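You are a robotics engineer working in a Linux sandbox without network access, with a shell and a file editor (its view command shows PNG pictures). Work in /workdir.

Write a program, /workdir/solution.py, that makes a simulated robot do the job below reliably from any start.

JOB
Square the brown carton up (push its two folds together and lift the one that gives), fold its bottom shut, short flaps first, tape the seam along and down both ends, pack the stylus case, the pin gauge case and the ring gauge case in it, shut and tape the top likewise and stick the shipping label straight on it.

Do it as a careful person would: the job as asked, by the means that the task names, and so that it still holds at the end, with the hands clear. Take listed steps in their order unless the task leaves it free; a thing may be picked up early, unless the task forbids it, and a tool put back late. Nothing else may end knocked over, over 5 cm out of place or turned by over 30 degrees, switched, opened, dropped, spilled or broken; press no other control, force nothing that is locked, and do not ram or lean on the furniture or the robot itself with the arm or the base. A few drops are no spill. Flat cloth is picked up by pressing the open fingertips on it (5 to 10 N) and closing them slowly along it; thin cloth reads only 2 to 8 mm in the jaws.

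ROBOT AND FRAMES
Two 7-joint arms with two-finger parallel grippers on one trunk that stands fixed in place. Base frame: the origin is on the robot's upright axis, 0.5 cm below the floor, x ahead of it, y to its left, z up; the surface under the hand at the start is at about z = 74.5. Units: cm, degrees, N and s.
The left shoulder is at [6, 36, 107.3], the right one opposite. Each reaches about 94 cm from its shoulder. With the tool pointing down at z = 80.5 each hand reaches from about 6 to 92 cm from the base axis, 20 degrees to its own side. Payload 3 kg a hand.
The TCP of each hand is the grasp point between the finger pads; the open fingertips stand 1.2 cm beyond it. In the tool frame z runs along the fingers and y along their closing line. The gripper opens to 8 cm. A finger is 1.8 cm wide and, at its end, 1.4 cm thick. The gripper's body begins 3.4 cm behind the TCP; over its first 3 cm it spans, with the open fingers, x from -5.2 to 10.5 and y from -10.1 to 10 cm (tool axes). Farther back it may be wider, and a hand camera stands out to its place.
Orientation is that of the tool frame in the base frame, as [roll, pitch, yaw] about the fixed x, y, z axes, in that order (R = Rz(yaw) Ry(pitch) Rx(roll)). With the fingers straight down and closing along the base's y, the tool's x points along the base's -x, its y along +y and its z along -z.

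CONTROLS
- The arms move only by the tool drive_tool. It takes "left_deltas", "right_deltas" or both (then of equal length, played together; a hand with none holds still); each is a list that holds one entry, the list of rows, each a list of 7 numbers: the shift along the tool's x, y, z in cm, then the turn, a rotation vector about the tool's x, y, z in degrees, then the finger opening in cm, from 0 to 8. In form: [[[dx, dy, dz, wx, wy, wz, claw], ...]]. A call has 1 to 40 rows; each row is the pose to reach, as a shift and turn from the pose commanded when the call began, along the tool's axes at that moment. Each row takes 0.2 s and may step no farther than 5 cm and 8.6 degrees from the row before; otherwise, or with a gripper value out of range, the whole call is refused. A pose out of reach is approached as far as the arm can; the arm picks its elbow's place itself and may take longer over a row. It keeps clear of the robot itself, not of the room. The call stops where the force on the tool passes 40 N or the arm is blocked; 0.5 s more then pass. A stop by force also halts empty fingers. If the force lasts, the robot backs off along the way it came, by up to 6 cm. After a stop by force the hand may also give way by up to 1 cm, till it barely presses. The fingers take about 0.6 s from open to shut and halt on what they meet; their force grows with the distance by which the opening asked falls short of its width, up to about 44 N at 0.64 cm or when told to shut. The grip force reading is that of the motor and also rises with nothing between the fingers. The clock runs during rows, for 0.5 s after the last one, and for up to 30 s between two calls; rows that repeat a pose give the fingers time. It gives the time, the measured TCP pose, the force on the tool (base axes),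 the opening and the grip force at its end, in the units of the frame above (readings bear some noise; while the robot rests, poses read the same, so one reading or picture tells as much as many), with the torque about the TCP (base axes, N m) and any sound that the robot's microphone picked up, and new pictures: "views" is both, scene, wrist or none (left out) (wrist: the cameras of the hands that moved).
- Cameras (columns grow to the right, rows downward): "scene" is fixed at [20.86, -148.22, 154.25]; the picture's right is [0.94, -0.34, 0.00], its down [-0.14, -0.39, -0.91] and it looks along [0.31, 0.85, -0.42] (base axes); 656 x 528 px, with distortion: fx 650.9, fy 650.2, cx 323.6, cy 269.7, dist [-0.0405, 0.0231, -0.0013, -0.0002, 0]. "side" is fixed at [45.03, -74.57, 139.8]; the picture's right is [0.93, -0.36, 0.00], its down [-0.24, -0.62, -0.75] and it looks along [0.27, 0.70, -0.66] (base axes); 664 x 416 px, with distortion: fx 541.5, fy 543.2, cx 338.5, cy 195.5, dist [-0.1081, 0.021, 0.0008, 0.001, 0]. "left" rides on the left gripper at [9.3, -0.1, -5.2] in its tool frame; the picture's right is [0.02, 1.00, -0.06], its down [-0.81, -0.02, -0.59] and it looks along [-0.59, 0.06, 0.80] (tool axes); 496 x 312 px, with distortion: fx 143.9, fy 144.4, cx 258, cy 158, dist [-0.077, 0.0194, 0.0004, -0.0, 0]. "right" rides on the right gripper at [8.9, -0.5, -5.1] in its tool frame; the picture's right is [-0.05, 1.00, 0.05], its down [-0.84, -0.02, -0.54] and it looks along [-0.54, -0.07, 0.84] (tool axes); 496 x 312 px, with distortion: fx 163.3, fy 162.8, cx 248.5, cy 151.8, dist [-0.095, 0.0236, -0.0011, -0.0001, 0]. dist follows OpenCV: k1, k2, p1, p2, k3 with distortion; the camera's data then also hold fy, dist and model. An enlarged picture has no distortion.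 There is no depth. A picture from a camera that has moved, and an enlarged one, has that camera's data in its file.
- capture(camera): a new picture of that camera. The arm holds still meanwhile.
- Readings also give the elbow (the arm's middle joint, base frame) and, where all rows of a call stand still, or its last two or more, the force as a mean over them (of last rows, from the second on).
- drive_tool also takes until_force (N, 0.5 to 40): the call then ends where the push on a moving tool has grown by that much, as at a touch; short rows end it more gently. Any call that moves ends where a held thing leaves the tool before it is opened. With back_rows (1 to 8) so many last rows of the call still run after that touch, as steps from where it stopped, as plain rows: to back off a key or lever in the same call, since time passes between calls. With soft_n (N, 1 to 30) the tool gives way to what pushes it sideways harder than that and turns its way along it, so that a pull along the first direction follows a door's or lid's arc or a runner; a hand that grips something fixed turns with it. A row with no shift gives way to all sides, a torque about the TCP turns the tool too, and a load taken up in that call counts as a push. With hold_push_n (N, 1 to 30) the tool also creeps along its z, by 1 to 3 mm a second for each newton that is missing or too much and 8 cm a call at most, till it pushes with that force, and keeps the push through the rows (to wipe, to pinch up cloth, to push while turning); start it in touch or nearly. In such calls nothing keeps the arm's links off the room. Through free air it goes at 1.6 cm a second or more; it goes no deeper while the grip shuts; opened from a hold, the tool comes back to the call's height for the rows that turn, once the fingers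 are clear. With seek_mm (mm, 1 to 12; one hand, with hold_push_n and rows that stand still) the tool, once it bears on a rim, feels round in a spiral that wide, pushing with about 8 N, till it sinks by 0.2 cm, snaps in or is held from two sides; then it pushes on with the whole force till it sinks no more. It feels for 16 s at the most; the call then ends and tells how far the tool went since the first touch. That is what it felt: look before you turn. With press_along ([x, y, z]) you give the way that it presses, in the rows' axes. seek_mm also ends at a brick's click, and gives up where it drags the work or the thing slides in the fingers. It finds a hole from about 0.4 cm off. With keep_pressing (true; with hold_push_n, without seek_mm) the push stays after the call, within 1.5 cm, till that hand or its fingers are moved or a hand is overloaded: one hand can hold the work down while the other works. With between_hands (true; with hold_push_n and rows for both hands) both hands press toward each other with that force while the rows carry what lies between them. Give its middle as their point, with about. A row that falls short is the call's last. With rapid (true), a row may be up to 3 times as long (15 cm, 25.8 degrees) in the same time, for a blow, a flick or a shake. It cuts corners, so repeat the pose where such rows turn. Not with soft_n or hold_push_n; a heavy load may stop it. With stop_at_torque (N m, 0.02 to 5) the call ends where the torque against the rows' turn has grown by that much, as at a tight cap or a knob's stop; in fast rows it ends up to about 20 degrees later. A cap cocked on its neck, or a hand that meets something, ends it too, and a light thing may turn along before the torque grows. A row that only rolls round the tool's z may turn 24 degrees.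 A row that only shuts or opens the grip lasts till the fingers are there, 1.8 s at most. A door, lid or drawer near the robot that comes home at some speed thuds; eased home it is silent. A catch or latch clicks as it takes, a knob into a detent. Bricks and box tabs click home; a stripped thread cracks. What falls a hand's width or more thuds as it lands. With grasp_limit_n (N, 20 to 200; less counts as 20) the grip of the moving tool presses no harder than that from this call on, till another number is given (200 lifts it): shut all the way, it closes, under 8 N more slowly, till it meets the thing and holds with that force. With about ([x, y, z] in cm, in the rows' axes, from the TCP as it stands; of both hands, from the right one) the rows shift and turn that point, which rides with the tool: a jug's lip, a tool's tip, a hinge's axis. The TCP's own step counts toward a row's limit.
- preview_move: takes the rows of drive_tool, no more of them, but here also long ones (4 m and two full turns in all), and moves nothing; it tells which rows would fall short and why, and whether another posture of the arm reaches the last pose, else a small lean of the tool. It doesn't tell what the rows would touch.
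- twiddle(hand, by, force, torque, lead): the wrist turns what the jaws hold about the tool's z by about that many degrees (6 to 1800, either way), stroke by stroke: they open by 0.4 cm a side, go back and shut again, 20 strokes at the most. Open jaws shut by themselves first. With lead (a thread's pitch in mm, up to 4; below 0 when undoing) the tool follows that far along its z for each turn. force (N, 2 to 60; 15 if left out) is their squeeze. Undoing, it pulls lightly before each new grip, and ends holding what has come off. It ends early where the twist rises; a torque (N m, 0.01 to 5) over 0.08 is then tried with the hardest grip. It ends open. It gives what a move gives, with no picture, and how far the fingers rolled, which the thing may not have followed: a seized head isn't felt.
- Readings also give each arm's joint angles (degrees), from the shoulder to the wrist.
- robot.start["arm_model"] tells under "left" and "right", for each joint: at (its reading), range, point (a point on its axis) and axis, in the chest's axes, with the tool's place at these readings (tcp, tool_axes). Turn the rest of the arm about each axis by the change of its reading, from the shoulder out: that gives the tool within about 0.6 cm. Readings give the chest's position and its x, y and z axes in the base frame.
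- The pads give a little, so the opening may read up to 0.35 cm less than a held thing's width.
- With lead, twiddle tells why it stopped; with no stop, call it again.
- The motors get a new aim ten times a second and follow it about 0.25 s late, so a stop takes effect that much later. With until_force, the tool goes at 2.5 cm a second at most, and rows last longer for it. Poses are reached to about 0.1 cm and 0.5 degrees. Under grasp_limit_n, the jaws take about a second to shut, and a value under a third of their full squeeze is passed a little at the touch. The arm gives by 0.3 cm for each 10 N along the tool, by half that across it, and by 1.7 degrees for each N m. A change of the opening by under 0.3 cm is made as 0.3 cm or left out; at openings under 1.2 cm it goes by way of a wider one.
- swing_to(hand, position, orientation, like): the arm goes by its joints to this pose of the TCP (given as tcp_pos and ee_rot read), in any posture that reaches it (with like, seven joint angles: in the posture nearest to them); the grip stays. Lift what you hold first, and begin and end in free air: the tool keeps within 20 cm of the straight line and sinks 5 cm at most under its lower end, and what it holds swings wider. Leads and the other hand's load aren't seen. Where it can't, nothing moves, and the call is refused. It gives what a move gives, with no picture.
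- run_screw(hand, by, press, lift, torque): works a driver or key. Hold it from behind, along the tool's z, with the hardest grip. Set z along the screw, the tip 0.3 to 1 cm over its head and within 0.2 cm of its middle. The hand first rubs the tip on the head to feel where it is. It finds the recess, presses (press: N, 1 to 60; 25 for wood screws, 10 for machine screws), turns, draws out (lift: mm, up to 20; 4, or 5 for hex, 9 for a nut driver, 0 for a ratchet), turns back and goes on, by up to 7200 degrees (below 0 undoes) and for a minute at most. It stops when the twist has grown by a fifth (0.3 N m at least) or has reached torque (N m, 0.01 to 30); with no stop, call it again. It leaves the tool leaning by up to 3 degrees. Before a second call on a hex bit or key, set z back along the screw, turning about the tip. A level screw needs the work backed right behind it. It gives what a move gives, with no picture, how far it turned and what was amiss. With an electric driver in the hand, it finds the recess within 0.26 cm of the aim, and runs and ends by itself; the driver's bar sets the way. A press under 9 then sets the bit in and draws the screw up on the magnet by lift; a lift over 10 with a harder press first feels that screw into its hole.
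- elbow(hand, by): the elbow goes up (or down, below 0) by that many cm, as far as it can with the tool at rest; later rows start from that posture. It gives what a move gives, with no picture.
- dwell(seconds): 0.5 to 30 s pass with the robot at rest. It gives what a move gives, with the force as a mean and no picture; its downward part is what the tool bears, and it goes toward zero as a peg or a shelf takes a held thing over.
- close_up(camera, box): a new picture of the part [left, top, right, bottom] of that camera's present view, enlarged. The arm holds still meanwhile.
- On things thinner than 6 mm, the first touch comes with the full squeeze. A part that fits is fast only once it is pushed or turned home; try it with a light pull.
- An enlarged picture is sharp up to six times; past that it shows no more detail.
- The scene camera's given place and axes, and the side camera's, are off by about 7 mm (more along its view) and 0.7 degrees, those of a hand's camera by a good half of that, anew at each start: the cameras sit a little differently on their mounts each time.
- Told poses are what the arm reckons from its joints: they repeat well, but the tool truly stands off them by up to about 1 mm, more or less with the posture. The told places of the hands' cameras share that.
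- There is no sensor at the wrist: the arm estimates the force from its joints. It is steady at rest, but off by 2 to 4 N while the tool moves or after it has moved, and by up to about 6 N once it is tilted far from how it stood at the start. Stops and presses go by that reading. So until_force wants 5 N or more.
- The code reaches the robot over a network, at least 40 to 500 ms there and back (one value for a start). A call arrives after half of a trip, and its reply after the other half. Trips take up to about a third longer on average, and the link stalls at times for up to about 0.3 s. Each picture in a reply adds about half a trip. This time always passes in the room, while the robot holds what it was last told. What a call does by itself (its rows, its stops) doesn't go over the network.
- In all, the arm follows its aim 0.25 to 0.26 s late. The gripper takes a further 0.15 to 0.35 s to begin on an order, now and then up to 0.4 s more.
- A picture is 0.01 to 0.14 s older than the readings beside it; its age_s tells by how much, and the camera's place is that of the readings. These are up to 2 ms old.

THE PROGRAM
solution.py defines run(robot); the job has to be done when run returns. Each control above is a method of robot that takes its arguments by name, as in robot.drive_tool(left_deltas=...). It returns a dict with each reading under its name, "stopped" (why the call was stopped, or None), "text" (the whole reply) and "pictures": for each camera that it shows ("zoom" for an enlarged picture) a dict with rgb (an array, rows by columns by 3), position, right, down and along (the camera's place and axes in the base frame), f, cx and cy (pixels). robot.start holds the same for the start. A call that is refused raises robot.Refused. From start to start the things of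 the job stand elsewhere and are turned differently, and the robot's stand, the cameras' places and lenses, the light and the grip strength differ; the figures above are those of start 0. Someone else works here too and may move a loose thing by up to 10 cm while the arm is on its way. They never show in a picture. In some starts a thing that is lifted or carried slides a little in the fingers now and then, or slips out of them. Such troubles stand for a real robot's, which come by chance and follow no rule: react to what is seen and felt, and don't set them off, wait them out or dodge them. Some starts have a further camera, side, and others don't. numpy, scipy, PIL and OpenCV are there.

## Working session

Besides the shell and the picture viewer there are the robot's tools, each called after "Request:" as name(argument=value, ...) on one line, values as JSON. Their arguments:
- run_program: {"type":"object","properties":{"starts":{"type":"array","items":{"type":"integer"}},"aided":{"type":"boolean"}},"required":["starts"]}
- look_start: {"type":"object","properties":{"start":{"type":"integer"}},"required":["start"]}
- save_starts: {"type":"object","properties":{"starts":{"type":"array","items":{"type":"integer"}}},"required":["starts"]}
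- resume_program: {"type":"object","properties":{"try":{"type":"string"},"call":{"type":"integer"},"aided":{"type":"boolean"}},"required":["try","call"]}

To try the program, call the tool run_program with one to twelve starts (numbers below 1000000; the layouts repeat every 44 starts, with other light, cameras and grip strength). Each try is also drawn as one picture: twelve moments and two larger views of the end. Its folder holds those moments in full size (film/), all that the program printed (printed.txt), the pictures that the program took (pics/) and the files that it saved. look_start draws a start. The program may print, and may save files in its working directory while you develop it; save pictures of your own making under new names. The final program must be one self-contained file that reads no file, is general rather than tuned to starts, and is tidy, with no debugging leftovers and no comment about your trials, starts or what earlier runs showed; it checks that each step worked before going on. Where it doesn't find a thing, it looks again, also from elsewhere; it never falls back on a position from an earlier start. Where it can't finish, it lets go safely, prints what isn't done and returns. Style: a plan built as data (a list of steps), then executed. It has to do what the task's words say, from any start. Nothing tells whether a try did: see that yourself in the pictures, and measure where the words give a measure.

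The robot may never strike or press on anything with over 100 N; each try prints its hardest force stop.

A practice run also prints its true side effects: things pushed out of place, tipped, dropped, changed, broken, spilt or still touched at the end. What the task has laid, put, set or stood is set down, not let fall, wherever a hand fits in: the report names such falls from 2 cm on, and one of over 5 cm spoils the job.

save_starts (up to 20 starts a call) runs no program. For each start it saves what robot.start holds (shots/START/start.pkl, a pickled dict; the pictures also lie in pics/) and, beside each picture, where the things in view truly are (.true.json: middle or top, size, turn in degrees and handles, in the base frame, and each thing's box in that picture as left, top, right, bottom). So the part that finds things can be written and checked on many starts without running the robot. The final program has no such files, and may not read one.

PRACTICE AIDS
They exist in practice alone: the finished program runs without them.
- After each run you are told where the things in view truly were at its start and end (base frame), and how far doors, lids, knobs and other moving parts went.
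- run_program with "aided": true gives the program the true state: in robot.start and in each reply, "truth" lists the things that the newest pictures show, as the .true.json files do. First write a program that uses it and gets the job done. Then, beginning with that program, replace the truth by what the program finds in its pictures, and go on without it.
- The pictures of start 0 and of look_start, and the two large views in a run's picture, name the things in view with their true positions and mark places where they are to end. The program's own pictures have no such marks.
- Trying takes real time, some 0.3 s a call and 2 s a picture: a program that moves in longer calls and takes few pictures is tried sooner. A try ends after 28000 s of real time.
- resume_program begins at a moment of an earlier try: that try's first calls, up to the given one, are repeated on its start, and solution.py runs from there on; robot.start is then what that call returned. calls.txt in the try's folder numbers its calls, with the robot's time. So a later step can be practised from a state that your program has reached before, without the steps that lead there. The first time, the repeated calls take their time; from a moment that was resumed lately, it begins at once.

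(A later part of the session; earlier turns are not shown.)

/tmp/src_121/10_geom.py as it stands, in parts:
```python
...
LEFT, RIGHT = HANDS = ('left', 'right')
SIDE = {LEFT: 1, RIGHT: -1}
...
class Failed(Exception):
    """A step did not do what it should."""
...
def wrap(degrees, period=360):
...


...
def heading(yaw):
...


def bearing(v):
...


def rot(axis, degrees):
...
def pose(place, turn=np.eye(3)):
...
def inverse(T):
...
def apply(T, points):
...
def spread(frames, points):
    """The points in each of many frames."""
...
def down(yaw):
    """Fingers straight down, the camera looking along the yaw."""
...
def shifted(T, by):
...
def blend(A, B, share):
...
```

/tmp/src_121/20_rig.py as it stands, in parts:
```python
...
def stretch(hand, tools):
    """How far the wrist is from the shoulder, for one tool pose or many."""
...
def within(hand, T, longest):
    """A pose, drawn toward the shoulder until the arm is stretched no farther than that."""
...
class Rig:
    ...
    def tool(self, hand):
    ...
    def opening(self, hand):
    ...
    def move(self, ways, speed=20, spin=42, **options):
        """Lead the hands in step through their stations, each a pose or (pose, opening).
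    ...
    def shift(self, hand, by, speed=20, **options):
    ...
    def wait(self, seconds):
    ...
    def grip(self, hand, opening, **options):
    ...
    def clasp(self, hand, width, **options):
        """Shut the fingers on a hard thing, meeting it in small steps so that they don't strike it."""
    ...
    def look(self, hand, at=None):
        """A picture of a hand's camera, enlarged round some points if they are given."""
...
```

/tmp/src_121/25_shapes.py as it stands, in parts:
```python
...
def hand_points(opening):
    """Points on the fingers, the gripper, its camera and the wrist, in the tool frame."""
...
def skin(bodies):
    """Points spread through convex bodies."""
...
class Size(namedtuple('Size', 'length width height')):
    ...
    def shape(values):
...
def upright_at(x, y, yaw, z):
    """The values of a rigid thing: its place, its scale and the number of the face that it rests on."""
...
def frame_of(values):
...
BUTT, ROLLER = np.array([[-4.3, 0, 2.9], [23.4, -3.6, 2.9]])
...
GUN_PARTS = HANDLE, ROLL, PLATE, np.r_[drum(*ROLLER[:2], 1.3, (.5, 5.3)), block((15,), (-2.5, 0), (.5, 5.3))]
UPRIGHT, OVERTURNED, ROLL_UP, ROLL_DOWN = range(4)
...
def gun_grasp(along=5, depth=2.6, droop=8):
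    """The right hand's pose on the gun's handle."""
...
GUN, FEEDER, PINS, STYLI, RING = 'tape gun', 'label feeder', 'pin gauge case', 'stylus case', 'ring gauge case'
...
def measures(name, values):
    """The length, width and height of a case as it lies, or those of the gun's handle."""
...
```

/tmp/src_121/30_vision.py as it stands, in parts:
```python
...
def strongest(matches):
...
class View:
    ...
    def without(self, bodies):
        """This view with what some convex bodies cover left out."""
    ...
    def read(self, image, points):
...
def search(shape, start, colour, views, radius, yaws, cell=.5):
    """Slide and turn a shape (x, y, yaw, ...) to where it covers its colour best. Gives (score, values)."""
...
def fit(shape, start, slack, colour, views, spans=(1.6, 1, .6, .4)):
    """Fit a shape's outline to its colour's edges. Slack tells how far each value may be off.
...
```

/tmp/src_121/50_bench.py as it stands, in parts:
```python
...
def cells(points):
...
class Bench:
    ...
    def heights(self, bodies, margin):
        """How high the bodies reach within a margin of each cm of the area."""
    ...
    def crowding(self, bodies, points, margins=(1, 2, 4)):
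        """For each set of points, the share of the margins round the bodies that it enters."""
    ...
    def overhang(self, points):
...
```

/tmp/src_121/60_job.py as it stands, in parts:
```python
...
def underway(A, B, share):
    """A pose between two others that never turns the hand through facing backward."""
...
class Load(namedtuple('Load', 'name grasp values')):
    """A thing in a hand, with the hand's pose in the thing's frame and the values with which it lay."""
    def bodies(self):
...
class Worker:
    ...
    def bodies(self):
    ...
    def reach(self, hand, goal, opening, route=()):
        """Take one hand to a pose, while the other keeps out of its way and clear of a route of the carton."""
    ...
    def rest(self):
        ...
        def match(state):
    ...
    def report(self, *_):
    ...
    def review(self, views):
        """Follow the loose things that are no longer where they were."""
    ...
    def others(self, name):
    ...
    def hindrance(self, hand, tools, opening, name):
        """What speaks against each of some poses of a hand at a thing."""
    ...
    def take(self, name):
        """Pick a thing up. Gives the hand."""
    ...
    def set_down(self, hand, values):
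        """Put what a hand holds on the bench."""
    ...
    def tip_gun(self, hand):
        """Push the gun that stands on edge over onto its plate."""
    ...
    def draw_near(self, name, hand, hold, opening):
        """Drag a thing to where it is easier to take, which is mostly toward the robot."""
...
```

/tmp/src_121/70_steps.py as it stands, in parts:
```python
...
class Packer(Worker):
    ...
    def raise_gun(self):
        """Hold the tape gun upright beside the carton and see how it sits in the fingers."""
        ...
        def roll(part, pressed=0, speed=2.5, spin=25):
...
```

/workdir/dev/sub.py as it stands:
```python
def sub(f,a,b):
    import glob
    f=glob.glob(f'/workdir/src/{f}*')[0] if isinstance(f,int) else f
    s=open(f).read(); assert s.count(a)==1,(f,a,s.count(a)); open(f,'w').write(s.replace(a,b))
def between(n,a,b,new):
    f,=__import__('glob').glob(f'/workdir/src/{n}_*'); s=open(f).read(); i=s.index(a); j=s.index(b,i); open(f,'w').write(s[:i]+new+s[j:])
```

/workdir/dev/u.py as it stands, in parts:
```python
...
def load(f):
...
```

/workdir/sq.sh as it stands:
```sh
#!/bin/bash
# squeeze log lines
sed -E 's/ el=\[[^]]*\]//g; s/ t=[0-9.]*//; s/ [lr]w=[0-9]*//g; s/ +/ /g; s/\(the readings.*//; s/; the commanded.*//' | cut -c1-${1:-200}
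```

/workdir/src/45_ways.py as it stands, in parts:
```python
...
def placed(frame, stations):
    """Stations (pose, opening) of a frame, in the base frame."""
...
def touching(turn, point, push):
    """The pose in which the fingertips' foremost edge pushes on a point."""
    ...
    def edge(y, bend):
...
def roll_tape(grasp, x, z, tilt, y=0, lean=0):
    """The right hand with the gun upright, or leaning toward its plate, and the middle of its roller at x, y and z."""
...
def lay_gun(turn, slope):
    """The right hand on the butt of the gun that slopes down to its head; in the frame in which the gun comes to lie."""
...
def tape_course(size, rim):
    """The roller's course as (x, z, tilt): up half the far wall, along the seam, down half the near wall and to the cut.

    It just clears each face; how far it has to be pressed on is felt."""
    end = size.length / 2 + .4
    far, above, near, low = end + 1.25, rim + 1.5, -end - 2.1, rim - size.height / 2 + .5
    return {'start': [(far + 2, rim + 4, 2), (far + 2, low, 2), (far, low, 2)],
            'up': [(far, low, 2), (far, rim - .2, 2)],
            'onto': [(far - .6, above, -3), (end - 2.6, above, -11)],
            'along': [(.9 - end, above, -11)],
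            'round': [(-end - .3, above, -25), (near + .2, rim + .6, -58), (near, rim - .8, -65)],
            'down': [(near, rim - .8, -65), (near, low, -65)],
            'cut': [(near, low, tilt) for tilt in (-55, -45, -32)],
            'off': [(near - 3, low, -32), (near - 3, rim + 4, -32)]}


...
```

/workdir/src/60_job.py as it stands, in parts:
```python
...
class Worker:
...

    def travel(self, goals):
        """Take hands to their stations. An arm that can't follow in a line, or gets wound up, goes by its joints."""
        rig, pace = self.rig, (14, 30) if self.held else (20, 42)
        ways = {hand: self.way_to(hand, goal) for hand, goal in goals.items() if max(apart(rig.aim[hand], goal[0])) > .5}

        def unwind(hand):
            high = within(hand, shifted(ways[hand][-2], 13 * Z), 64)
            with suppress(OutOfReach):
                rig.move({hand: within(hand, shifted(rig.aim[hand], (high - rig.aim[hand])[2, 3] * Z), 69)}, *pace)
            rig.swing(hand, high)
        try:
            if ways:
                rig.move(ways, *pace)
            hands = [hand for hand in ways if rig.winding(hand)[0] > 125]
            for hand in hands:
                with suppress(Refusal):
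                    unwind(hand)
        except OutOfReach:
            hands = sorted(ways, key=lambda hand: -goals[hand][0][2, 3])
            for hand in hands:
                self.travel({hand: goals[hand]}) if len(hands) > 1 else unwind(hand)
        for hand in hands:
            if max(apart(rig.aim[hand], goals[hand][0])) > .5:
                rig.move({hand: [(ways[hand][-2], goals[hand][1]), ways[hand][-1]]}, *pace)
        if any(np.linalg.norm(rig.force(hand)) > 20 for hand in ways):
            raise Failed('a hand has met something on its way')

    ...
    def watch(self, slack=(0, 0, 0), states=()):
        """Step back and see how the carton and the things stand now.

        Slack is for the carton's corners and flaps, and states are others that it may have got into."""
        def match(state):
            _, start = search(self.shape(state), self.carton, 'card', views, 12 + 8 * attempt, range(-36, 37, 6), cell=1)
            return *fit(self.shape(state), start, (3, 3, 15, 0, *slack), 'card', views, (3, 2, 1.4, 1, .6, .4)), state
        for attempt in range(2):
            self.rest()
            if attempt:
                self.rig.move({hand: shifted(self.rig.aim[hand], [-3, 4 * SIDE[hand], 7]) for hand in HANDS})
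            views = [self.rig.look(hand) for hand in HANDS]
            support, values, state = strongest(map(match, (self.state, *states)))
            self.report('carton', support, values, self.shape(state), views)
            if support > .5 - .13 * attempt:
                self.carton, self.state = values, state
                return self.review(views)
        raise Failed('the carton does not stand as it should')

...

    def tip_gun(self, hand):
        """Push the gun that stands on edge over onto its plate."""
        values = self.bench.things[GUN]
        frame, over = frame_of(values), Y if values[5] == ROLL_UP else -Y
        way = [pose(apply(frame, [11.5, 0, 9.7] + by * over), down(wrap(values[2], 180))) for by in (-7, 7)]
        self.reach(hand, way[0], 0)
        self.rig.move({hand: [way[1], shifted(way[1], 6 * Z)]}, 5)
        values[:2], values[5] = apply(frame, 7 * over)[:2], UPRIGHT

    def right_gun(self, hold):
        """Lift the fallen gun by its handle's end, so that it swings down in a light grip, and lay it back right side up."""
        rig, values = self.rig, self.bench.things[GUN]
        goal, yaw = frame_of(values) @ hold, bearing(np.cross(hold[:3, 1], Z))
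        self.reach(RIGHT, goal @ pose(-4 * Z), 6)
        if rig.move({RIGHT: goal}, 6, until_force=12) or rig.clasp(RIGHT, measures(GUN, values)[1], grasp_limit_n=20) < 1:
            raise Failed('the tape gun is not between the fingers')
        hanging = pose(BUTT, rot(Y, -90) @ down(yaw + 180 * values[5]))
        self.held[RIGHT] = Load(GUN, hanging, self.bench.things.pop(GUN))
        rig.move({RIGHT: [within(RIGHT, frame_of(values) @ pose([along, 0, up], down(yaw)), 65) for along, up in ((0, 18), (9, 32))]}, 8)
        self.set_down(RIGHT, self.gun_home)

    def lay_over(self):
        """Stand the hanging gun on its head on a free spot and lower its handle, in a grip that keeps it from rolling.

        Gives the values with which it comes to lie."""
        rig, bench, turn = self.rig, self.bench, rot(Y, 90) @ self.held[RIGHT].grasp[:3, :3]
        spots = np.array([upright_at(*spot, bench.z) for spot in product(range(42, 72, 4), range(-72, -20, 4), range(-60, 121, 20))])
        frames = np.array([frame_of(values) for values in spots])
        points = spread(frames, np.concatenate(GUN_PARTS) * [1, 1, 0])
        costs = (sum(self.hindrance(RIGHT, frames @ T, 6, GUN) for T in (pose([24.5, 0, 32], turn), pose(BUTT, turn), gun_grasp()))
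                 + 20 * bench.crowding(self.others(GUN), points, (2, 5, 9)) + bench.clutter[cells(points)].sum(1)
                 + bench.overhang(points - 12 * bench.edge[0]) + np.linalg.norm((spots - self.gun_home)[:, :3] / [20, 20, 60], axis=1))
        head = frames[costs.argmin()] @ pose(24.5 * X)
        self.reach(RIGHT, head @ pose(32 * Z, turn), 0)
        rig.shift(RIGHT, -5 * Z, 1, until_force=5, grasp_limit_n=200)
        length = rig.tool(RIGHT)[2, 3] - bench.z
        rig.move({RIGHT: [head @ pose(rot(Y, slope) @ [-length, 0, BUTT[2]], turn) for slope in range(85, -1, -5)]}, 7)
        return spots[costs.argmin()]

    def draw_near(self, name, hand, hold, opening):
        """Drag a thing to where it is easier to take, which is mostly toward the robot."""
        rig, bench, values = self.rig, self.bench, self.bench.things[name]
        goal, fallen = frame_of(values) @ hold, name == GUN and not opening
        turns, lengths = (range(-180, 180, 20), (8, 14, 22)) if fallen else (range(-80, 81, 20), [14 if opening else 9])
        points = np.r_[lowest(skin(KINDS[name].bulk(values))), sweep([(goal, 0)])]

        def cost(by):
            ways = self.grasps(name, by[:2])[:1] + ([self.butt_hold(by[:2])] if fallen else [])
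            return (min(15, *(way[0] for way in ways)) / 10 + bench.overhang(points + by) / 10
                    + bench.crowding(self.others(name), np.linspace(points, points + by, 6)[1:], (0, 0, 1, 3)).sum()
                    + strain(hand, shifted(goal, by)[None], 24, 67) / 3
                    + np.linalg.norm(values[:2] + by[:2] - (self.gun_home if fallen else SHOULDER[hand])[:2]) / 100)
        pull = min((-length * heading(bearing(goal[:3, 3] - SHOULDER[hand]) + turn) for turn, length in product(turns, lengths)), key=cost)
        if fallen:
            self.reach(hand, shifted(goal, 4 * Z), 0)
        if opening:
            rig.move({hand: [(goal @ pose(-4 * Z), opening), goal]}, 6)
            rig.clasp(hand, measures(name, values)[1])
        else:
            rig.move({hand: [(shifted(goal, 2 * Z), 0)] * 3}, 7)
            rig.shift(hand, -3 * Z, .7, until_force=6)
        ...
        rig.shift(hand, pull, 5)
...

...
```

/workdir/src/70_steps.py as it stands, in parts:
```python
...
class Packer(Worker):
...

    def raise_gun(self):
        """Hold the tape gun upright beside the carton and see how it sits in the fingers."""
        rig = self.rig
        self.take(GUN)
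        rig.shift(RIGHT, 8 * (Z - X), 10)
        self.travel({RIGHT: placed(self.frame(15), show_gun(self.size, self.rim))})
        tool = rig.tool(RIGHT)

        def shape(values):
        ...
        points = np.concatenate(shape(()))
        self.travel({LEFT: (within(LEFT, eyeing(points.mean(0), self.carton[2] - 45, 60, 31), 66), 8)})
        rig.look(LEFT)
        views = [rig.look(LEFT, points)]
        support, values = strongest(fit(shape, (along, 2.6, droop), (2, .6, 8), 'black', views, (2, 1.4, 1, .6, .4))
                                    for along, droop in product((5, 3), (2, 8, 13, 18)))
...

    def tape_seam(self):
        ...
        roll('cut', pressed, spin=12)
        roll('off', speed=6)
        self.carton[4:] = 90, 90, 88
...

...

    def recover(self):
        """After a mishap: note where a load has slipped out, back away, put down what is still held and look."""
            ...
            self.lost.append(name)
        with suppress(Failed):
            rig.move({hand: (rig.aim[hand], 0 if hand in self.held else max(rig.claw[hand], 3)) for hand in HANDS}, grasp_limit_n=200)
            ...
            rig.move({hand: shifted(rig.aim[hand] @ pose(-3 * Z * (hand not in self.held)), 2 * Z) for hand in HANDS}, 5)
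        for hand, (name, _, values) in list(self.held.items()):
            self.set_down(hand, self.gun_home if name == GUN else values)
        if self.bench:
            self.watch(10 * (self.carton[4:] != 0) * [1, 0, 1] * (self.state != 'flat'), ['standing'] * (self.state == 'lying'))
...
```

```bash
cd /workdir && python3 - <<'E'
exec(open('dev/sub.py').read())
sub(45,'''"""The roller's course as (x, z, tilt): up half the far wall, along the seam, down half the near wall and to the cut.

    It just clears each face; how far it has to be pressed on is felt."""
    end = size.length / 2 + .4
''','''"""The roller's course: in from the right, up half the far wall, along the seam, down half the near wall and out.

    It just clears each face; how far it has to be pressed on is felt."""
    end, aside = size.length / 2 + .4, -size.width / 2 - 9
''')
sub(45,"""{'start': [(far + 2, rim + 4, 2), (far + 2, low, 2), (far, low, 2)],""","""{'in': [(far + 2, 12, 2, aside, 25), (far + 2, 12, 2)],
            'start': [(far + 2, low, 2), (far, low, 2)],""")
sub(45,"""'off': [(near - 3, low, -32), (near - 3, rim + 4, -32)]}""","""'out': [(near - 3, low, -32), (near - 3, 12, -32, aside, 25)]}""")
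sub(70,"roll('off', speed=6)","roll('out', speed=7)")
between(70,"    def raise_gun(self):","        tool = rig.tool(RIGHT)",'''    def raise_gun(self):
        """Hold the tape gun upright behind the carton and see how it sits in the fingers."""
        rig = self.rig
        self.take(GUN)
        way = placed(self.frame(15), [roll_tape(gun_grasp(), *station) for station in tape_course(self.size, self.rim)['in']])
        self.travel({RIGHT: way[0]})
        rig.move({RIGHT: way[1]}, 12, 25)
''')
sub(70,"self.carton[2] - 45, 60, 31)","self.carton[2] - 52, 60, 31)")
sub(70,"views = [rig.look(LEFT, points)]\n        support, values = strongest(fit(shape, (along","views = [rig.look(LEFT, points).without(self.bodies())]\n        support, values = strongest(fit(shape, (along")
sub(60,'''    def travel(self, goals):''','''    def low_way(self, hand, station):
        """A way that only just clears what stands on the bench. The gun is too heavy to be carried over the work."""
        points = np.r_[hand_points(8), skin(self.held[hand].bodies())]
        way = np.array([within(hand, underway(self.rig.aim[hand], station[0], share), 68) for share in np.linspace(0, 1, 11)])
        swept = spread(way, points)
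        tops = np.maximum(self.bench.heights(self.others(GUN), 2), self.bench.z)[cells(swept)]
        lifts = ndimage.maximum_filter((tops + 5.5 - swept[..., 2]).max(1).clip(0), 3)
        return [within(hand, shifted(T, lift * Z), 69) for T, lift in zip(way, lifts)] + [station]

    def travel(self, goals):''')
sub(60,'''            if ways:
                rig.move(ways, *pace)
''','''            if ways:
                heavy = [hand for hand, load in self.held.items() if load.name == GUN]
                rig.move({hand: self.low_way(hand, way[-1]) if hand in heavy else way for hand, way in ways.items()}, *pace)
''')
between(60,"    def tip_gun(","    def draw_near(",'''    def tip_gun(self, hand):
        """Push the gun that stands on edge over onto its plate, in a rising stroke that keeps it from sliding."""
        values = self.bench.things[GUN]
        frame, push = frame_of(values), heading(values[2] + (90 if values[5] == ROLL_UP else -90))
        turn = rot(np.cross(push, Z), 12) @ down(wrap(values[2] + 90, 180))
        way = [touching(turn, apply(frame, [11.8, 0, 10 + .55 * by]) + by * push, push) for by in (-6.5, 4.5)]
        self.reach(hand, way[0], 2)
        self.rig.move({hand: [way[1], shifted(way[1], 4 * Z)]}, 5)
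        values[:2], values[5] = values[:2] + 7 * push[:2], UPRIGHT

    def right_gun(self, hold):
        """Lift the fallen gun by its handle's end, so that it swings down in a light grip, and lay it back right side up."""
        rig, values = self.rig, self.bench.things[GUN]
        goal, yaw = frame_of(values) @ hold, bearing(np.cross(hold[:3, 1], Z))
        self.reach(RIGHT, goal @ pose(-4 * Z), 6)
        if rig.move({RIGHT: goal}, 6, until_force=12) or rig.clasp(RIGHT, measures(GUN, values)[1], grasp_limit_n=20) < 1:
            raise Failed('the tape gun is not between the fingers')
        hanging = pose(BUTT, rot(Y, -90) @ down(yaw + 180 * values[5]))
        self.held[RIGHT] = Load(GUN, hanging, self.bench.things.pop(GUN))
        rig.move({RIGHT: [within(RIGHT, frame_of(values) @ pose([along, 0, up], down(yaw)), 65) for along, up in ((0, 18), (9, 33))]}, 8)
        rig.grip(RIGHT, 0, grasp_limit_n=200)
        self.set_down(RIGHT, self.gun_home)

    def lay_over(self):
        """Let the hanging gun down on a free spot, its head first. Gives the values with which it comes to lie."""
        bench, turn = self.bench, rot(Y, 90) @ self.held[RIGHT].grasp[:3, :3]
        way = [shifted(lay_gun(turn, 75), 3 * Z)] + [lay_gun(turn, slope) for slope in range(70, -1, -5)]
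        spots = np.array([upright_at(*spot, bench.z) for spot in product(range(42, 72, 4), range(-72, -20, 4), range(-60, 121, 20))])
        frames = np.array([frame_of(values) for values in spots])
        points = spread(frames, np.concatenate(GUN_PARTS) * [1.3, 1, 0])
        costs = (sum(self.hindrance(RIGHT, frames @ T, 6, GUN) for T in (way[0], way[7], way[-1], gun_grasp()))
                 + 20 * bench.crowding(self.others(GUN), points, (2, 5, 9)) + bench.clutter[cells(points)].sum(1)
                 + bench.overhang(points - 12 * bench.edge[0]) + np.linalg.norm((spots - self.gun_home)[:, :3] / [20, 20, 60], axis=1))
        way = list(frames[costs.argmin()] @ way)
        self.reach(RIGHT, way[0], 0)
        self.rig.move({RIGHT: way}, 6)
        return spots[costs.argmin()]

''')
between(60,"        def match(state):","        raise Failed('the carton does not stand",'''        def match(state):
            _, start = search(self.shape(state), self.carton, 'card', views, radius, range(-turn, turn + 1, 6), cell=1)
            return *fit(self.shape(state), start, (3, 3, 15, 0, *slack), 'card', views, (3, 2, 1.4, 1, .6, .4)), state
        for back, radius, turn, enough in ((0, 12, 36, .5), (1, 20, 36, .45), (1.5, 32, 90, .37)):
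            self.rest()
            if back:
                self.rig.move({hand: shifted(self.rig.aim[hand], np.multiply([-3, 4 * SIDE[hand], 7], back)) for hand in HANDS})
            views = [self.rig.look(hand) for hand in HANDS]
            support, values, state = strongest(map(match, (self.state, *states)))
            self.report('carton', support, values, self.shape(state), views)
            if support > enough:
                self.carton, self.state = values, state
                return self.review(views)
''')
between(70,"    def recover(self):","        with suppress(Failed):",'''    def lose(self, hand):
        """Note whereabouts the load of a hand has been left."""
        name, grasp, values = self.held.pop(hand)
        frame = self.rig.tool(hand) @ inverse(grasp)
        self.bench.things[name] = np.r_[frame[:2, 3], bearing(np.cross(frame[:3, 1], Z)), values[3:]]
        self.lost.append(name)

    def put_back(self, hand):
        """Put a load back where it lay, or else straight down."""
        rig, (name, _, values) = self.rig, self.held[hand]
        try:
            self.set_down(hand, self.gun_home if name == GUN else values)
        except (OutOfReach, Refusal):
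            if hand in self.held:
                rig.shift(hand, (self.bench.z + 2 - rig.aim[hand][2, 3]) * Z, 2.5, until_force=8)
                rig.grip(hand, 8)
                self.lose(hand)

    def recover(self):
        """After a mishap: note where a load has slipped out, back away, put down what is still held and look."""
        rig = self.rig
        rig.wait(1)
        for hand in [hand for hand in self.held if rig.opening(hand) < 1]:
            self.lose(hand)
''')
sub(70,'''        for hand, (name, _, values) in list(self.held.items()):
            self.set_down(hand, self.gun_home if name == GUN else values)
''','''        for hand in list(self.held):
            self.put_back(hand)
''')
E
cat > /tmp/a.py <<'E'
exec(open('/workdir/dev/off.py').read())
import os
from scipy.spatial import cKDTree
class R: pass
for d in sorted(glob.glob('runs/11[7]_*')+glob.glob('runs/120_*'))[::2]:
  for k in (7,17):
    if not os.path.exists(d+f'/state_{k}.pkl'): continue
    p=state(d[5:],k); F=p.frame(15); p.rig=R(); v=p.bench.things.pop(GUN); p.held={RIGHT:Load(GUN,gun_grasp(),v)}
    home=frame_of(v)@gun_grasp(); c=tape_course(p.size,p.rim); st=lambda s:placed(F,roll_tape(gun_grasp(),*s))
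    pts=np.r_[hand_points(2),skin(p.held[RIGHT].bodies())[::20]]
    trees=[cKDTree(np.concatenate([skin([skin([b])[::37]]) for b in B])) for B in (p.bodies(),p.bench.leaflet)]
    out=[]
    for A,goal,more in ((shifted(home,6*Z),st(c['in'][0]),[st(c['in'][1])[0]]),(st(c['out'][1])[0],(shifted(home,3*Z),0),[])):
        p.rig.aim={RIGHT:A}; t=time.time(); way=p.low_way(RIGHT,goal); way=[A]+way[:-1]+[goal[0]]+more
        if not more: way=[st(c['out'][0])[0]]+way
        fine=np.array([blend(a,b,s) for a,b in zip(way,way[1:]) for s in (.25,.5,.75,1)])
        sw=spread(fine,pts); 
        out+=[(spread(np.array(way),pts)[...,2].min(1)-p.bench.z).round().astype(int),[round(T.query(sw.reshape(-1,3),distance_upper_bound=9)[0].min(),1) for T in trees],stretch(RIGHT,fine).min().round(),stretch(RIGHT,fine).max().round()]
    print(d[5:],k,*out)
E
python3 /tmp/a.py | sed 's/np.float64//g' | ./sq.sh 200
```

```text
117_start1 7 [ 6 6 6 6 6 6 6 6 7 7 7 9 9 10] [(1.7), (7.0)] 57.0 69.0 [ 9 9 16 15 14 14 14 14 6 6 6 6 6 3] [(0.8), (6.1)] 28.0 57.0
117_start1 17 [ 6 6 6 6 6 6 6 6 6 7 8 10 10 10] [(2.3), (7.0)] 56.0 68.0 [ 4 10 11 10 10 10 12 11 11 6 6 7 6 3] [(1.6), (6.3)] 26.0 57.0
117_start11 7 [ 6 6 10 14 16 15 15 15 12 8 9 11 11 12] [(2.1), (5.1)] 50.0 68.0 [12 11 17 16 12 8 8 7 7 6 6 7 6 3] [(1.9), (6.8)] 27.0 50.0
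117_start11 17 [ 6 12 18 21 21 21 21 19 15 10 8 10 10 11] [(2.4), (5.1)] 51.0 68.0 [ 4 10 11 10 8 8 7 7 7 6 6 7 6 3] [(1.5), (4.2)] 26.0 52.0
117_start3 7 [ 6 6 6 7 7 6 6 6 7 7 9 10 10 11] [(2.1), (inf)] 58.0 69.0 [12 10 18 17 17 17 16 16 7 6 7 7 6 3] [(1.5), (inf)] 28.0 58.0
117_start5 7 [ 6 6 6 10 13 13 13 13 13 11 11 12 10 11] [(2.0), (3.7)] 40.0 69.0 [12 10 19 18 15 8 7 7 6 6 6 6 6 3] [(1.2), (inf)] 28.0 40.0
117_start5 17 [ 6 6 7 10 11 11 11 11 11 7 8 10 10 11] [(2.0), (5.1)] 40.0 66.0 [ 4 10 13 12 8 7 7 6 6 6 6 6 6 3] [(1.0), (7.9)] 25.0 41.0
117_start8 7 [6 6 6 6 6 6 6 6 6 6 7 9 9 9] [(1.6), (inf)] 57.0 68.0 [10 9 16 14 10 6 6 6 6 6 6 6 6 3] [(0.1), (inf)] 29.0 58.0
117_start8 17 [ 6 6 6 6 6 6 6 6 6 7 8 9 9 10] [(2.2), (inf)] 57.0 66.0 [ 3 9 11 10 7 6 6 6 6 6 6 6 6 3] [(1.0), (inf)] 27.0 57.0
120_start13 7 [ 6 6 6 6 6 6 9 9 10 11 12 14 11 12] [(2.3), (7.7)] 48.0 68.0 [13 11 19 18 16 7 7 6 6 6 6 6 6 3] [(1.5), (inf)] 29.0 48.0
120_start13 17 [ 6 6 6 6 6 6 6 6 6 7 8 10 10 11] [(1.9), (8.8)] 48.0 66.0 [ 5 10 13 11 8 7 6 6 6 6 6 6 6 3] [(0.9), (inf)] 26.0 49.0
120_start15 7 [ 6 6 6 6 6 6 6 6 6 7 8 10 10 11] [(1.9), (6.7)] 67.0 75.0 [10 10 16 15 7 6 6 6 6 6 6 6 6 3] [(1.6), (4.3)] 28.0 78.0
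120_start17 7 [ 6 6 6 6 6 6 6 6 6 7 8 10 9 10] [(1.9), (inf)] 63.0 69.0 [11 9 17 16 8 7 7 6 6 6 6 6 6 3] [(0.8), (inf)] 28.0 63.0
120_start19 7 [ 6 6 6 6 6 6 6 6 6 7 8 10 10 11] [(2.0), (inf)] 48.0 67.0 [11 10 17 16 7 6 6 6 6 6 6 6 6 3] [(0.9), (inf)] 27.0 48.0
120_start22 7 [ 6 6 6 6 6 6 6 6 6 7 8 10 10 11] [(1.9), (5.3)] 43.0 64.0 [10 10 16 14 11 7 6 6 6 6 6 6 6 3] [(1.3), (inf)] 24.0 44.0
120_start22 17 [ 6 6 6 6 6 6 6 7 7 7 8 10 9 10] [(2.2), (4.8)] 43.0 66.0 [ 4 9 11 9 7 6 6 6 6 6 6 6 6 3] [(1.5), (inf)] 26.0 44.0
```

```bash
cd /workdir && ./build.py go && python3 -c "import ast;ast.parse(open('solution.py').read())" && cp -r src /tmp/src_122
```

```text
(no output)
```

Request:
run_program(starts=[37,38,39,80,59,62,61,64,63,44])

```text
start 37: the program ran to its end; ended at 467 s after 239 calls; force stops 0; side effects: parcel gun is still touched; picture: runs/122_start37/film.png
truly, at the start (base frame, cm): brown carton middle [61.3, -5.4, 73.8], turned -109.0 degrees; stylus case middle [69.6, 13.3, 74.8], turned 2.0 degrees; brown carton inside top [57.0, -4.0, 81.4], turned -109.0 degrees; pin gauge case middle [57.9, 15.8, 75.0], turned 77.0 degrees; ring gauge case middle [67.7, 29.5, 75.1], turned 171.0 degrees; shipping label middle [81.4, 29.3, 81.1], turned -49.0 degrees; brown carton back wall middle [56.4, -19.5, 74.7], turned to 178.0 degrees (shut 90.0, open 0.0); brown carton right wall middle [55.6, -21.8, 74.0], turned to 2.0 degrees (shut 90.0, open 0.0); brown carton back bottom flap middle [48.0, -16.5, 74.7], turned to 0.0 degrees (shut 90.0, open 0.0); brown carton back top flap middle [64.8, -22.4, 74.7], turned to 0.0 degrees (shut 90.0, open 0.0); brown carton right bottom flap middle [47.5, -19.0, 74.0], turned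 to -0.0 degrees (shut 90.0, open 0.0); brown carton right top flap middle [63.6, -24.6, 74.0], turned to -0.0 degrees (shut 90.0, open 0.0); brown carton left wall middle [62.1, -3.1, 74.4], turned to 2.0 degrees (shut 90.0, open 0.0); brown carton front bottom flap middle [52.9, -2.5, 73.8], turned to 0.0 degrees (shut 90.0, open 0.0); brown carton front top flap middle [69.7, -8.4, 73.8], turned to 0.0 degrees (shut 90.0, open 0.0); brown carton left bottom flap middle [54.0, -0.3, 74.4], turned to 0.0 degrees (shut 90.0, open 0.0)
truly, at the end (base frame, cm): brown carton middle [58.8, -0.4, 86.2], turned -168.0 degrees; stylus case middle [52.1, 40.0, 74.8], turned 1.0 degrees; brown carton inside top [60.3, -7.8, 90.7], turned -168.0 degrees; pin gauge case middle [37.9, 50.1, 75.0], turned 127.0 degrees; ring gauge case middle [67.7, 29.5, 75.1], turned 171.0 degrees; shipping label middle [81.4, 29.3, 81.1], turned -49.0 degrees; red tape gun middle [77.6, -34.5, 88.4], turned 56.0 degrees; brown carton back wall middle [61.8, -15.3, 86.2], turned to 90.4 degrees (shut 90.0, open 0.0); brown carton back top flap middle [61.8, -15.3, 77.3], turned to 0.0 degrees (shut 90.0, open 0.0); brown carton back bottom flap middle [61.2, -12.8, 94.1], turned to 43.6 degrees (shut 90.0, open 0.0); brown carton left wall middle [70.1, -5.8, 86.2], turned to 89.6 degrees (shut 90.0, open 0.0); brown carton left bottom flap middle [66.4, -6.6, 91.1], turned to 87.1 degrees (shut 90.0, open 0.0); brown carton left top flap middle [70.1, -5.8, 77.7], turned to 0.0 degrees (shut 90.0, open 0.0); brown carton right bottom flap middle [54.1, -9.1, 91.2], turned to 86.6 degrees (shut 90.0, open 0.0); brown carton right wall middle [50.4, -9.9, 86.2], turned to 89.6 degrees (shut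 90.0, open 0.0); brown carton front bottom flap middle [59.3, -3.2, 93.8], turned to 48.6 degrees (shut 90.0, open 0.0)
truly, parts that move: brown carton back wall turns from 90 (shut) to 0 (open) degrees: 178 at the start, 45 to 178 on the way, 90.4 at the end; brown carton right wall turns from 90 (shut) to 0 (open) degrees: 2 at the start, 2 to 135 on the way, 89.6 at the end; brown carton back bottom flap turns from 90 (shut) to 0 (open) degrees: 0 at the start, 0 to 85.1 on the way, 43.6 at the end; brown carton back top flap turns from 90 (shut) to 0 (open) degrees: 0 at the start, -0.2 to 2.8 on the way, 0 at the end; brown carton right bottom flap turns from 90 (shut) to 0 (open) degrees: -0 at the start, -4.1 to 108.3 on the way, 86.6 at the end; brown carton right top flap turns from 90 (shut) to 0 (open) degrees: -0 at the start, -0 to -0 on the way, -0 at the end; brown carton left wall turns from 90 (shut) to 0 (open) degrees: 2 at the start, 2 to 135 on the way, 89.6 at the end; brown carton front bottom flap turns from 90 (shut) to 0 (open) degrees: 0 at the start, 0 to 86.5 on the way, 48.6 at the end
Could not clear room for the work: stopped in row 4 (left hand): the held thing left the tool; the commanded pose is now the measured one.
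Could not clear room for the work: stopped in row 7 (left hand): the held thing left the tool; the commanded pose is now the measured one.
Could not clear room for the work: stopped in row 6 (left hand): the held thing left the tool; the commanded pose is now the measured one.
Could not tape the bottom: too many indices for array: array is 1-dimensional, but 2 were indexed.
Could not step back: too many indices for array: array is 1-dimensional, but 2 were indexed.
Could not step back: too many indices for array: array is 1-dimensional, but 2 were indexed.
Could not step back: too many indices for array: array is 1-dimensional, but 2 were indexed.
Not done: tape the bottom; put the tape gun back; turn the carton over; spread the top flaps; pack the stylus case; pack the pin gauge case; pack the ring gauge case; raise the top flaps; fold the short top flaps; fold the long top flaps; tape the top; put the tape gun back; peel the label off the feeder; stick the label on; press the label down; take the hands clear.

start 38: the program ran to its end; ended at 385 s after 154 calls; force stops 0; side effects: parcel gun is still touched; picture: runs/122_start38/film.png
truly, at the start (base frame, cm): brown carton middle [75.7, 2.1, 73.7], turned -141.0 degrees; stylus case middle [59.0, 36.3, 74.7], turned 102.0 degrees; brown carton inside top [73.2, 5.2, 81.0], turned -141.0 degrees; pin gauge case middle [58.7, 23.0, 74.9], turned 16.0 degrees; ring gauge case middle [69.8, 28.6, 75.0], turned 28.0 degrees; shipping label middle [74.7, 41.6, 81.0], turned -72.0 degrees; brown carton back wall middle [64.6, -6.9, 74.5], turned to 178.0 degrees (shut 90.0, open 0.0); brown carton back top flap middle [69.8, -13.3, 74.5], turned to 0.0 degrees (shut 90.0, open 0.0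); brown carton back bottom flap middle [59.4, -0.5, 74.5], turned to 0.0 degrees (shut 90.0, open 0.0); brown carton right bottom flap middle [57.9, -2.2, 73.9], turned to -0.0 degrees (shut 90.0, open 0.0); red tape gun middle [74.4, -22.6, 76.4], turned 36.0 degrees; brown carton front top flap middle [80.9, -4.3, 73.7], turned to 0.0 degrees (shut 90.0, open 0.0); brown carton left wall middle [77.4, 3.5, 74.3], turned to 2.0 degrees (shut 90.0, open 0.0); brown carton front bottom flap middle [70.5, 8.5, 73.7], turned to 0.0 degrees (shut 90.0, open 0.0); brown carton left top flap middle [82.4, -2.6, 74.3], turned to 0.0 degrees (shut 90.0, open 0.0); brown carton left bottom flap middle [72.5, 9.6, 74.3], turned to 0.0 degrees (shut 90.0, open 0.0)
truly, at the end (base frame, cm): brown carton middle [56.2, -7.2, 85.3], turned -1.0 degrees; stylus case middle [59.0, 36.3, 74.7], turned 102.0 degrees; brown carton inside top [56.3, 0.2, 89.3], turned -1.0 degrees; pin gauge case middle [47.9, 54.0, 74.9], turned -14.0 degrees; ring gauge case middle [69.8, 28.6, 75.0], turned 28.0 degrees; shipping label middle [74.7, 41.6, 81.0], turned -72.0 degrees; red tape gun middle [74.2, -22.8, 87.6], turned 36.0 degrees; brown carton front top flap middle [56.2, -7.1, 77.1], turned to 0.3 degrees (shut 90.0, open 0.0); brown carton front bottom flap middle [56.2, -4.5, 92.4], turned to 46.8 degrees (shut 90.0, open 0.0); brown carton right wall middle [65.9, 0.1, 85.3], turned to 89.5 degrees (shut 90.0, open 0.0); brown carton right bottom flap middle [62.2, 0.2, 89.7], turned to 87.1 degrees (shut 90.0, open 0.0); brown carton right top flap middle [65.9, 0.1, 77.5], turned to 0.0 degrees (shut 90.0, open 0.0); brown carton left bottom flap middle [50.4, 0.2, 89.7], turned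 to 86.9 degrees (shut 90.0, open 0.0); brown carton back bottom flap middle [56.4, 4.8, 92.3], turned to 49.6 degrees (shut 90.0, open 0.0); brown carton left wall middle [46.7, 0.3, 85.3], turned to 89.5 degrees (shut 90.0, open 0.0); brown carton back wall middle [56.4, 7.6, 85.3], turned to 90.5 degrees (shut 90.0, open 0.0)
truly, parts that move: brown carton back wall turns from 90 (shut) to 0 (open) degrees: 178 at the start, 45.8 to 178 on the way, 90.5 at the end; brown carton back top flap turns from 90 (shut) to 0 (open) degrees: 0 at the start, -0.2 to 1.6 on the way, 1.6 at the end; brown carton back bottom flap turns from 90 (shut) to 0 (open) degrees: 0 at the start, -1.5 to 87.6 on the way, 49.6 at the end; brown carton right bottom flap turns from 90 (shut) to 0 (open) degrees: -0 at the start, -3.7 to 109.9 on the way, 87.1 at the end; brown carton front top flap turns from 90 (shut) to 0 (open) degrees: 0 at the start, 0 to 1.5 on the way, 0.3 at the end; brown carton left wall turns from 90 (shut) to 0 (open) degrees: 2 at the start, 2 to 134.2 on the way, 89.5 at the end; brown carton front bottom flap turns from 90 (shut) to 0 (open) degrees: 0 at the start, 0 to 88.1 on the way, 46.8 at the end; brown carton left top flap turns from 90 (shut) to 0 (open) degrees: 0 at the start, 0 to 0 on the way, 0 at the end
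Could not tape the bottom: too many indices for array: array is 1-dimensional, but 2 were indexed.
Could not step back: too many indices for array: array is 1-dimensional, but 2 were indexed.
Could not step back: too many indices for array: array is 1-dimensional, but 2 were indexed.
Could not step back: too many indices for array: array is 1-dimensional, but 2 were indexed.
Not done: tape the bottom; put the tape gun back; turn the carton over; spread the top flaps; pack the stylus case; pack the pin gauge case; pack the ring gauge case; raise the top flaps; fold the short top flaps; fold the long top flaps; tape the top; put the tape gun back; peel the label off the feeder; stick the label on; press the label down; take the hands clear.

start 39: the program ran to its end; ended at 395 s after 187 calls; force stops 0; side effects: parcel gun is still touched; picture: runs/122_start39/film.png
truly, at the start (base frame, cm): brown carton middle [67.2, -35.2, 73.5], turned -97.0 degrees; stylus case middle [48.9, -14.2, 74.5], turned 157.0 degrees; brown carton inside top [63.4, -34.7, 80.7], turned -97.0 degrees; pin gauge case middle [78.1, -19.0, 74.7], turned -177.0 degrees; ring gauge case middle [48.0, 3.0, 74.8], turned 26.0 degrees; shipping label middle [80.2, -5.9, 80.8], turned -97.0 degrees; brown carton back bottom flap middle [57.4, -48.2, 74.3], turned to 0.0 degrees (shut 90.0, open 0.0); brown carton front bottom flap middle [59.2, -34.2, 73.5], turned to 0.0 degrees (shut 90.0, open 0.0); brown carton left bottom flap middle [60.0, -30.9, 74.1], turned to 0.0 degrees (shut 90.0, open 0.0); label feeder middle [82.8, -6.2, 77.0], turned -97.0 degrees; brown carton back wall middle [65.4, -49.2, 74.3], turned to 178.0 degrees (shut 90.0, open 0.0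); brown carton left wall middle [67.6, -31.9, 74.1], turned to 2.0 degrees (shut 90.0, open 0.0); red tape gun middle [53.9, -67.6, 76.2], turned 6.0 degrees; yellow lead plug middle [69.8, 25.3, 74.0], turned 126.0 degrees; brown carton back top flap middle [73.4, -50.3, 74.3], turned to 0.0 degrees (shut 90.0, open 0.0)
truly, at the end (base frame, cm): brown carton middle [56.3, 9.3, 84.9], turned -174.0 degrees; stylus case middle [52.0, 40.0, 74.5], turned -174.0 degrees; pin gauge case middle [27.9, -64.1, 74.7], turned -177.0 degrees; ring gauge case middle [51.8, 54.0, 74.8], turned -4.0 degrees; shipping label middle [80.2, -5.9, 80.8], turned -97.0 degrees; red tape gun middle [53.6, -67.7, 87.9], turned 5.0 degrees
truly, parts that move: brown carton back bottom flap turns from 90 (shut) to 0 (open) degrees: 0 at the start, 0 to 87.5 on the way, 45.9 at the end; brown carton front bottom flap turns from 90 (shut) to 0 (open) degrees: 0 at the start, -1.3 to 89.9 on the way, 50.7 at the end; brown carton left bottom flap turns from 90 (shut) to 0 (open) degrees: 0 at the start, 0 to 109.9 on the way, 87.2 at the end; brown carton back wall turns from 90 (shut) to 0 (open) degrees: 178 at the start, 45 to 178 on the way, 90.6 at the end; brown carton left wall turns from 90 (shut) to 0 (open) degrees: 2 at the start, 2 to 135 on the way, 89.4 at the end; brown carton back top flap turns from 90 (shut) to 0 (open) degrees: 0 at the start, -0.5 to 1.1 on the way, 0 at the end; brown carton front top flap turns from 90 (shut) to 0 (open) degrees: 0 at the start, -0.6 to 1.6 on the way, 1 at the end; brown carton left top flap turns from 90 (shut) to 0 (open) degrees: 0 at the start, 0 to 0 on the way, 0 at the end
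Could not tape the bottom: too many indices for array: array is 1-dimensional, but 2 were indexed.
Could not step back: too many indices for array: array is 1-dimensional, but 2 were indexed.
Could not step back: too many indices for array: array is 1-dimensional, but 2 were indexed.
Could not step back: too many indices for array: array is 1-dimensional, but 2 were indexed.
Not done: tape the bottom; put the tape gun back; turn the carton over; spread the top flaps; pack the stylus case; pack the pin gauge case; pack the ring gauge case; raise the top flaps; fold the short top flaps; fold the long top flaps; tape the top; put the tape gun back; peel the label off the feeder; stick the label on; press the label down; take the hands clear.

start 80: the program ran to its end; ended at 401 s after 198 calls; force stops 0; side effects: parcel gun is still touched; picture: runs/122_start80/film.png
truly, at the start (base frame, cm): stylus case middle [79.9, 7.9, 75.7], turned -84.0 degrees; brown carton inside top [64.2, -8.2, 81.1], turned -99.0 degrees; pin gauge case middle [58.0, 8.0, 75.9], turned 16.0 degrees; ring gauge case middle [63.5, 25.7, 76.0], turned -11.0 degrees; shipping label middle [79.2, 28.9, 82.0], turned -98.0 degrees; brown carton back wall middle [66.8, -21.4, 75.4], turned to 178.0 degrees (shut 90.0, open 0.0); brown carton back bottom flap middle [58.5, -20.1, 75.4], turned to 0.0 degrees (shut 90.0, open 0.0); brown carton right wall middle [66.4, -23.8, 74.8], turned to 2.0 degrees (shut 90.0, open 0.0); brown carton right bottom flap middle [58.5, -22.6, 74.8], turned to -0.0 degrees (shut 90.0, open 0.0); brown carton back top flap middle [75.1, -22.6, 75.4], turned to 0.0 degrees (shut 90.0, open 0.0); brown carton left wall middle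 [69.0, -6.5, 75.2], turned to 2.0 degrees (shut 90.0, open 0.0); brown carton front bottom flap middle [60.4, -7.6, 74.6], turned to 0.0 degrees (shut 90.0, open 0.0); brown carton right top flap middle [74.3, -25.0, 74.8], turned to -0.0 degrees (shut 90.0, open 0.0); brown carton left bottom flap middle [61.1, -5.3, 75.2], turned to 0.0 degrees (shut 90.0, open 0.0); brown carton front top flap middle [77.0, -10.1, 74.6], turned to 0.0 degrees (shut 90.0, open 0.0); brown carton left top flap middle [76.9, -7.7, 75.2], turned to 0.0 degrees (shut 90.0, open 0.0)
truly, at the end (base frame, cm): brown carton middle [59.2, -3.4, 86.0], turned -169.0 degrees; stylus case middle [38.2, 48.1, 75.7], turned 6.0 degrees; brown carton inside top [60.5, -9.8, 90.6], turned -169.0 degrees; pin gauge case middle [52.0, 39.7, 75.9], turned 105.0 degrees; ring gauge case middle [63.5, 25.7, 76.0], turned -11.0 degrees; shipping label middle [79.2, 28.9, 82.0], turned -98.0 degrees; red tape gun middle [79.0, -40.4, 89.3], turned 33.0 degrees; brown carton back wall middle [61.7, -16.2, 86.0], turned to 90.7 degrees (shut 90.0, open 0.0); brown carton back top flap middle [61.7, -16.2, 77.6], turned to 0.0 degrees (shut 90.0, open 0.0); brown carton back bottom flap middle [61.2, -14.0, 93.5], turned to 44.8 degrees (shut 90.0, open 0.0); brown carton left wall middle [69.2, -8.1, 86.0], turned to 89.3 degrees (shut 90.0, open 0.0); brown carton left bottom flap middle [66.0, -8.7, 91.0], turned to 86.8 degrees (shut 90.0, open 0.0); brown carton left top flap middle [69.2, -8.1, 78.0], turned to 0.0 degrees (shut 90.0, open 0.0); brown carton right bottom flap middle [54.9, -11.0, 91.0], turned to 86.4 degrees (shut 90.0, open 0.0); brown carton right wall middle [51.7, -11.6,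 86.0], turned to 89.3 degrees (shut 90.0, open 0.0); brown carton front bottom flap middle [59.7, -5.8, 93.3], turned to 48.9 degrees (shut 90.0, open 0.0)
truly, parts that move: brown carton back wall turns from 90 (shut) to 0 (open) degrees: 178 at the start, 45 to 178 on the way, 90.7 at the end; brown carton back bottom flap turns from 90 (shut) to 0 (open) degrees: 0 at the start, 0 to 86.5 on the way, 44.8 at the end; brown carton right wall turns from 90 (shut) to 0 (open) degrees: 2 at the start, 2 to 135 on the way, 89.3 at the end; brown carton right bottom flap turns from 90 (shut) to 0 (open) degrees: -0 at the start, -3.3 to 109.7 on the way, 86.4 at the end; brown carton back top flap turns from 90 (shut) to 0 (open) degrees: 0 at the start, -0.3 to 1.6 on the way, 0 at the end; brown carton left wall turns from 90 (shut) to 0 (open) degrees: 2 at the start, 2 to 135 on the way, 89.3 at the end; brown carton front bottom flap turns from 90 (shut) to 0 (open) degrees: 0 at the start, -0.1 to 87.2 on the way, 48.9 at the end; brown carton right top flap turns from 90 (shut) to 0 (open) degrees: -0 at the start, -0 to -0 on the way, -0 at the end
Could not measure the flat carton: the pictures of the carton disagree.
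Could not tape the bottom: too many indices for array: array is 1-dimensional, but 2 were indexed.
Could not step back: too many indices for array: array is 1-dimensional, but 2 were indexed.
Could not step back: too many indices for array: array is 1-dimensional, but 2 were indexed.
Could not step back: too many indices for array: array is 1-dimensional, but 2 were indexed.
Not done: tape the bottom; put the tape gun back; turn the carton over; spread the top flaps; pack the stylus case; pack the pin gauge case; pack the ring gauge case; raise the top flaps; fold the short top flaps; fold the long top flaps; tape the top; put the tape gun back; peel the label off the feeder; stick the label on; press the label down; take the hands clear.

start 59: the program ran to its end; ended at 286 s after 181 calls; force stops 1, the hardest at 40 N; side effects: none; picture: runs/122_start59/film.png
truly, at the start (base frame, cm): brown carton middle [64.9, -17.4, 74.0], turned -133.0 degrees; stylus case middle [50.5, -2.0, 75.1], turned -35.0 degrees; brown carton inside top [62.0, -14.7, 80.6], turned -133.0 degrees; pin gauge case middle [67.5, 15.6, 75.3], turned 57.0 degrees; ring gauge case middle [66.6, 6.3, 75.4], turned -123.0 degrees; shipping label middle [86.3, 14.2, 81.4], turned -117.0 degrees; brown carton back top flap middle [61.8, -32.0, 74.9], turned to 0.0 degrees (shut 90.0, open 0.0); brown carton back wall middle [56.1, -26.6, 74.9], turned to 178.0 degrees (shut 90.0, open 0.0); brown carton right top flap middle [59.5, -33.9, 74.3], turned to -0.0 degrees (shut 90.0, open 0.0); brown carton front top flap middle [70.6, -22.8, 74.0], turned to 0.0 degrees (shut 90.0, open 0.0); brown carton right wall middle [54.1, -28.8, 74.3], turned to 2.0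 degrees (shut 90.0, open 0.0); brown carton left top flap middle [72.3, -20.3, 74.7], turned to 0.0 degrees (shut 90.0, open 0.0); brown carton left wall middle [66.9, -15.2, 74.7], turned to 2.0 degrees (shut 90.0, open 0.0); brown carton back bottom flap middle [50.5, -21.2, 74.9], turned to 0.0 degrees (shut 90.0, open 0.0); brown carton right bottom flap middle [48.7, -23.7, 74.3], turned to -0.0 degrees (shut 90.0, open 0.0); brown carton front bottom flap middle [59.2, -12.0, 74.0], turned to 0.0 degrees (shut 90.0, open 0.0)
truly, at the end (base frame, cm): brown carton middle [61.7, -12.2, 74.0], turned -100.0 degrees; stylus case middle [48.3, 40.0, 75.1], turned -6.0 degrees; brown carton inside top [57.8, -11.5, 80.6], turned -100.0 degrees; pin gauge case middle [43.9, 53.9, 75.3], turned -3.0 degrees; ring gauge case middle [54.3, -64.1, 75.4], turned 178.0 degrees; shipping label middle [86.3, 14.2, 81.4], turned -117.0 degrees; brown carton back bottom flap middle [52.8, -17.9, 85.0], turned to 0.0 degrees (shut 90.0, open 0.0); brown carton left bottom flap middle [55.3, -5.1, 79.6], turned to 0.0 degrees (shut 90.0, open 0.0); brown carton right bottom flap middle [52.2, -23.8, 79.4], turned to -0.0 degrees (shut 90.0, open 0.0); brown carton back wall middle [60.5, -19.2, 85.0], turned to 124.2 degrees (shut 90.0, open 0.0); brown carton right wall middle [59.5, -25.1, 79.4], turned to 55.8 degrees (shut 90.0, open 0.0); brown carton left wall middle [62.7, -6.3, 79.6], turned to 55.8 degrees (shut 90.0, open 0.0); brown carton back top flap middle [68.2, -20.5, 85.0], turned to 0.0 degrees (shut 90.0, open 0.0)
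truly, parts that move: brown carton back top flap turns from 90 (shut) to 0 (open) degrees: 0 at the start, 0 to 0 on the way, 0 at the end; brown carton back wall turns from 90 (shut) to 0 (open) degrees: 178 at the start, 45 to 178 on the way, 124.2 at the end; brown carton right top flap turns from 90 (shut) to 0 (open) degrees: -0 at the start, -0 to -0 on the way, -0 at the end; brown carton front top flap turns from 90 (shut) to 0 (open) degrees: 0 at the start, 0 to 0 on the way, 0 at the end; brown carton right wall turns from 90 (shut) to 0 (open) degrees: 2 at the start, 2 to 135 on the way, 55.8 at the end; brown carton left top flap turns from 90 (shut) to 0 (open) degrees: 0 at the start, 0 to 0 on the way, 0 at the end; brown carton left wall turns from 90 (shut) to 0 (open) degrees: 2 at the start, 2 to 135 on the way, 55.8 at the end; brown carton back bottom flap turns from 90 (shut) to 0 (open) degrees: 0 at the start, 0 to 0 on the way, 0 at the end
Could not stand it bottom up: a pose is out of reach.
Could not stand it bottom up: a pose is out of reach.
Could not stand it bottom up: a pose is out of reach.
Could not stand it bottom up: a pose is out of reach.
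Could not stand it bottom up: a pose is out of reach.
Could not stand it bottom up: a pose is out of reach.
Not done: stand it bottom up; fold the short bottom flaps; fold the long bottom flaps; tape the bottom; put the tape gun back; turn the carton over; spread the top flaps; pack the stylus case; pack the pin gauge case; pack the ring gauge case; raise the top flaps; fold the short top flaps; fold the long top flaps; tape the top; put the tape gun back; peel the label off the feeder; stick the label on; press the label down; take the hands clear.

start 62: the program ran to its end; ended at 455 s after 212 calls; force stops 1, the hardest at 40 N; side effects: parcel gun is still touched; picture: runs/122_start62/film.png
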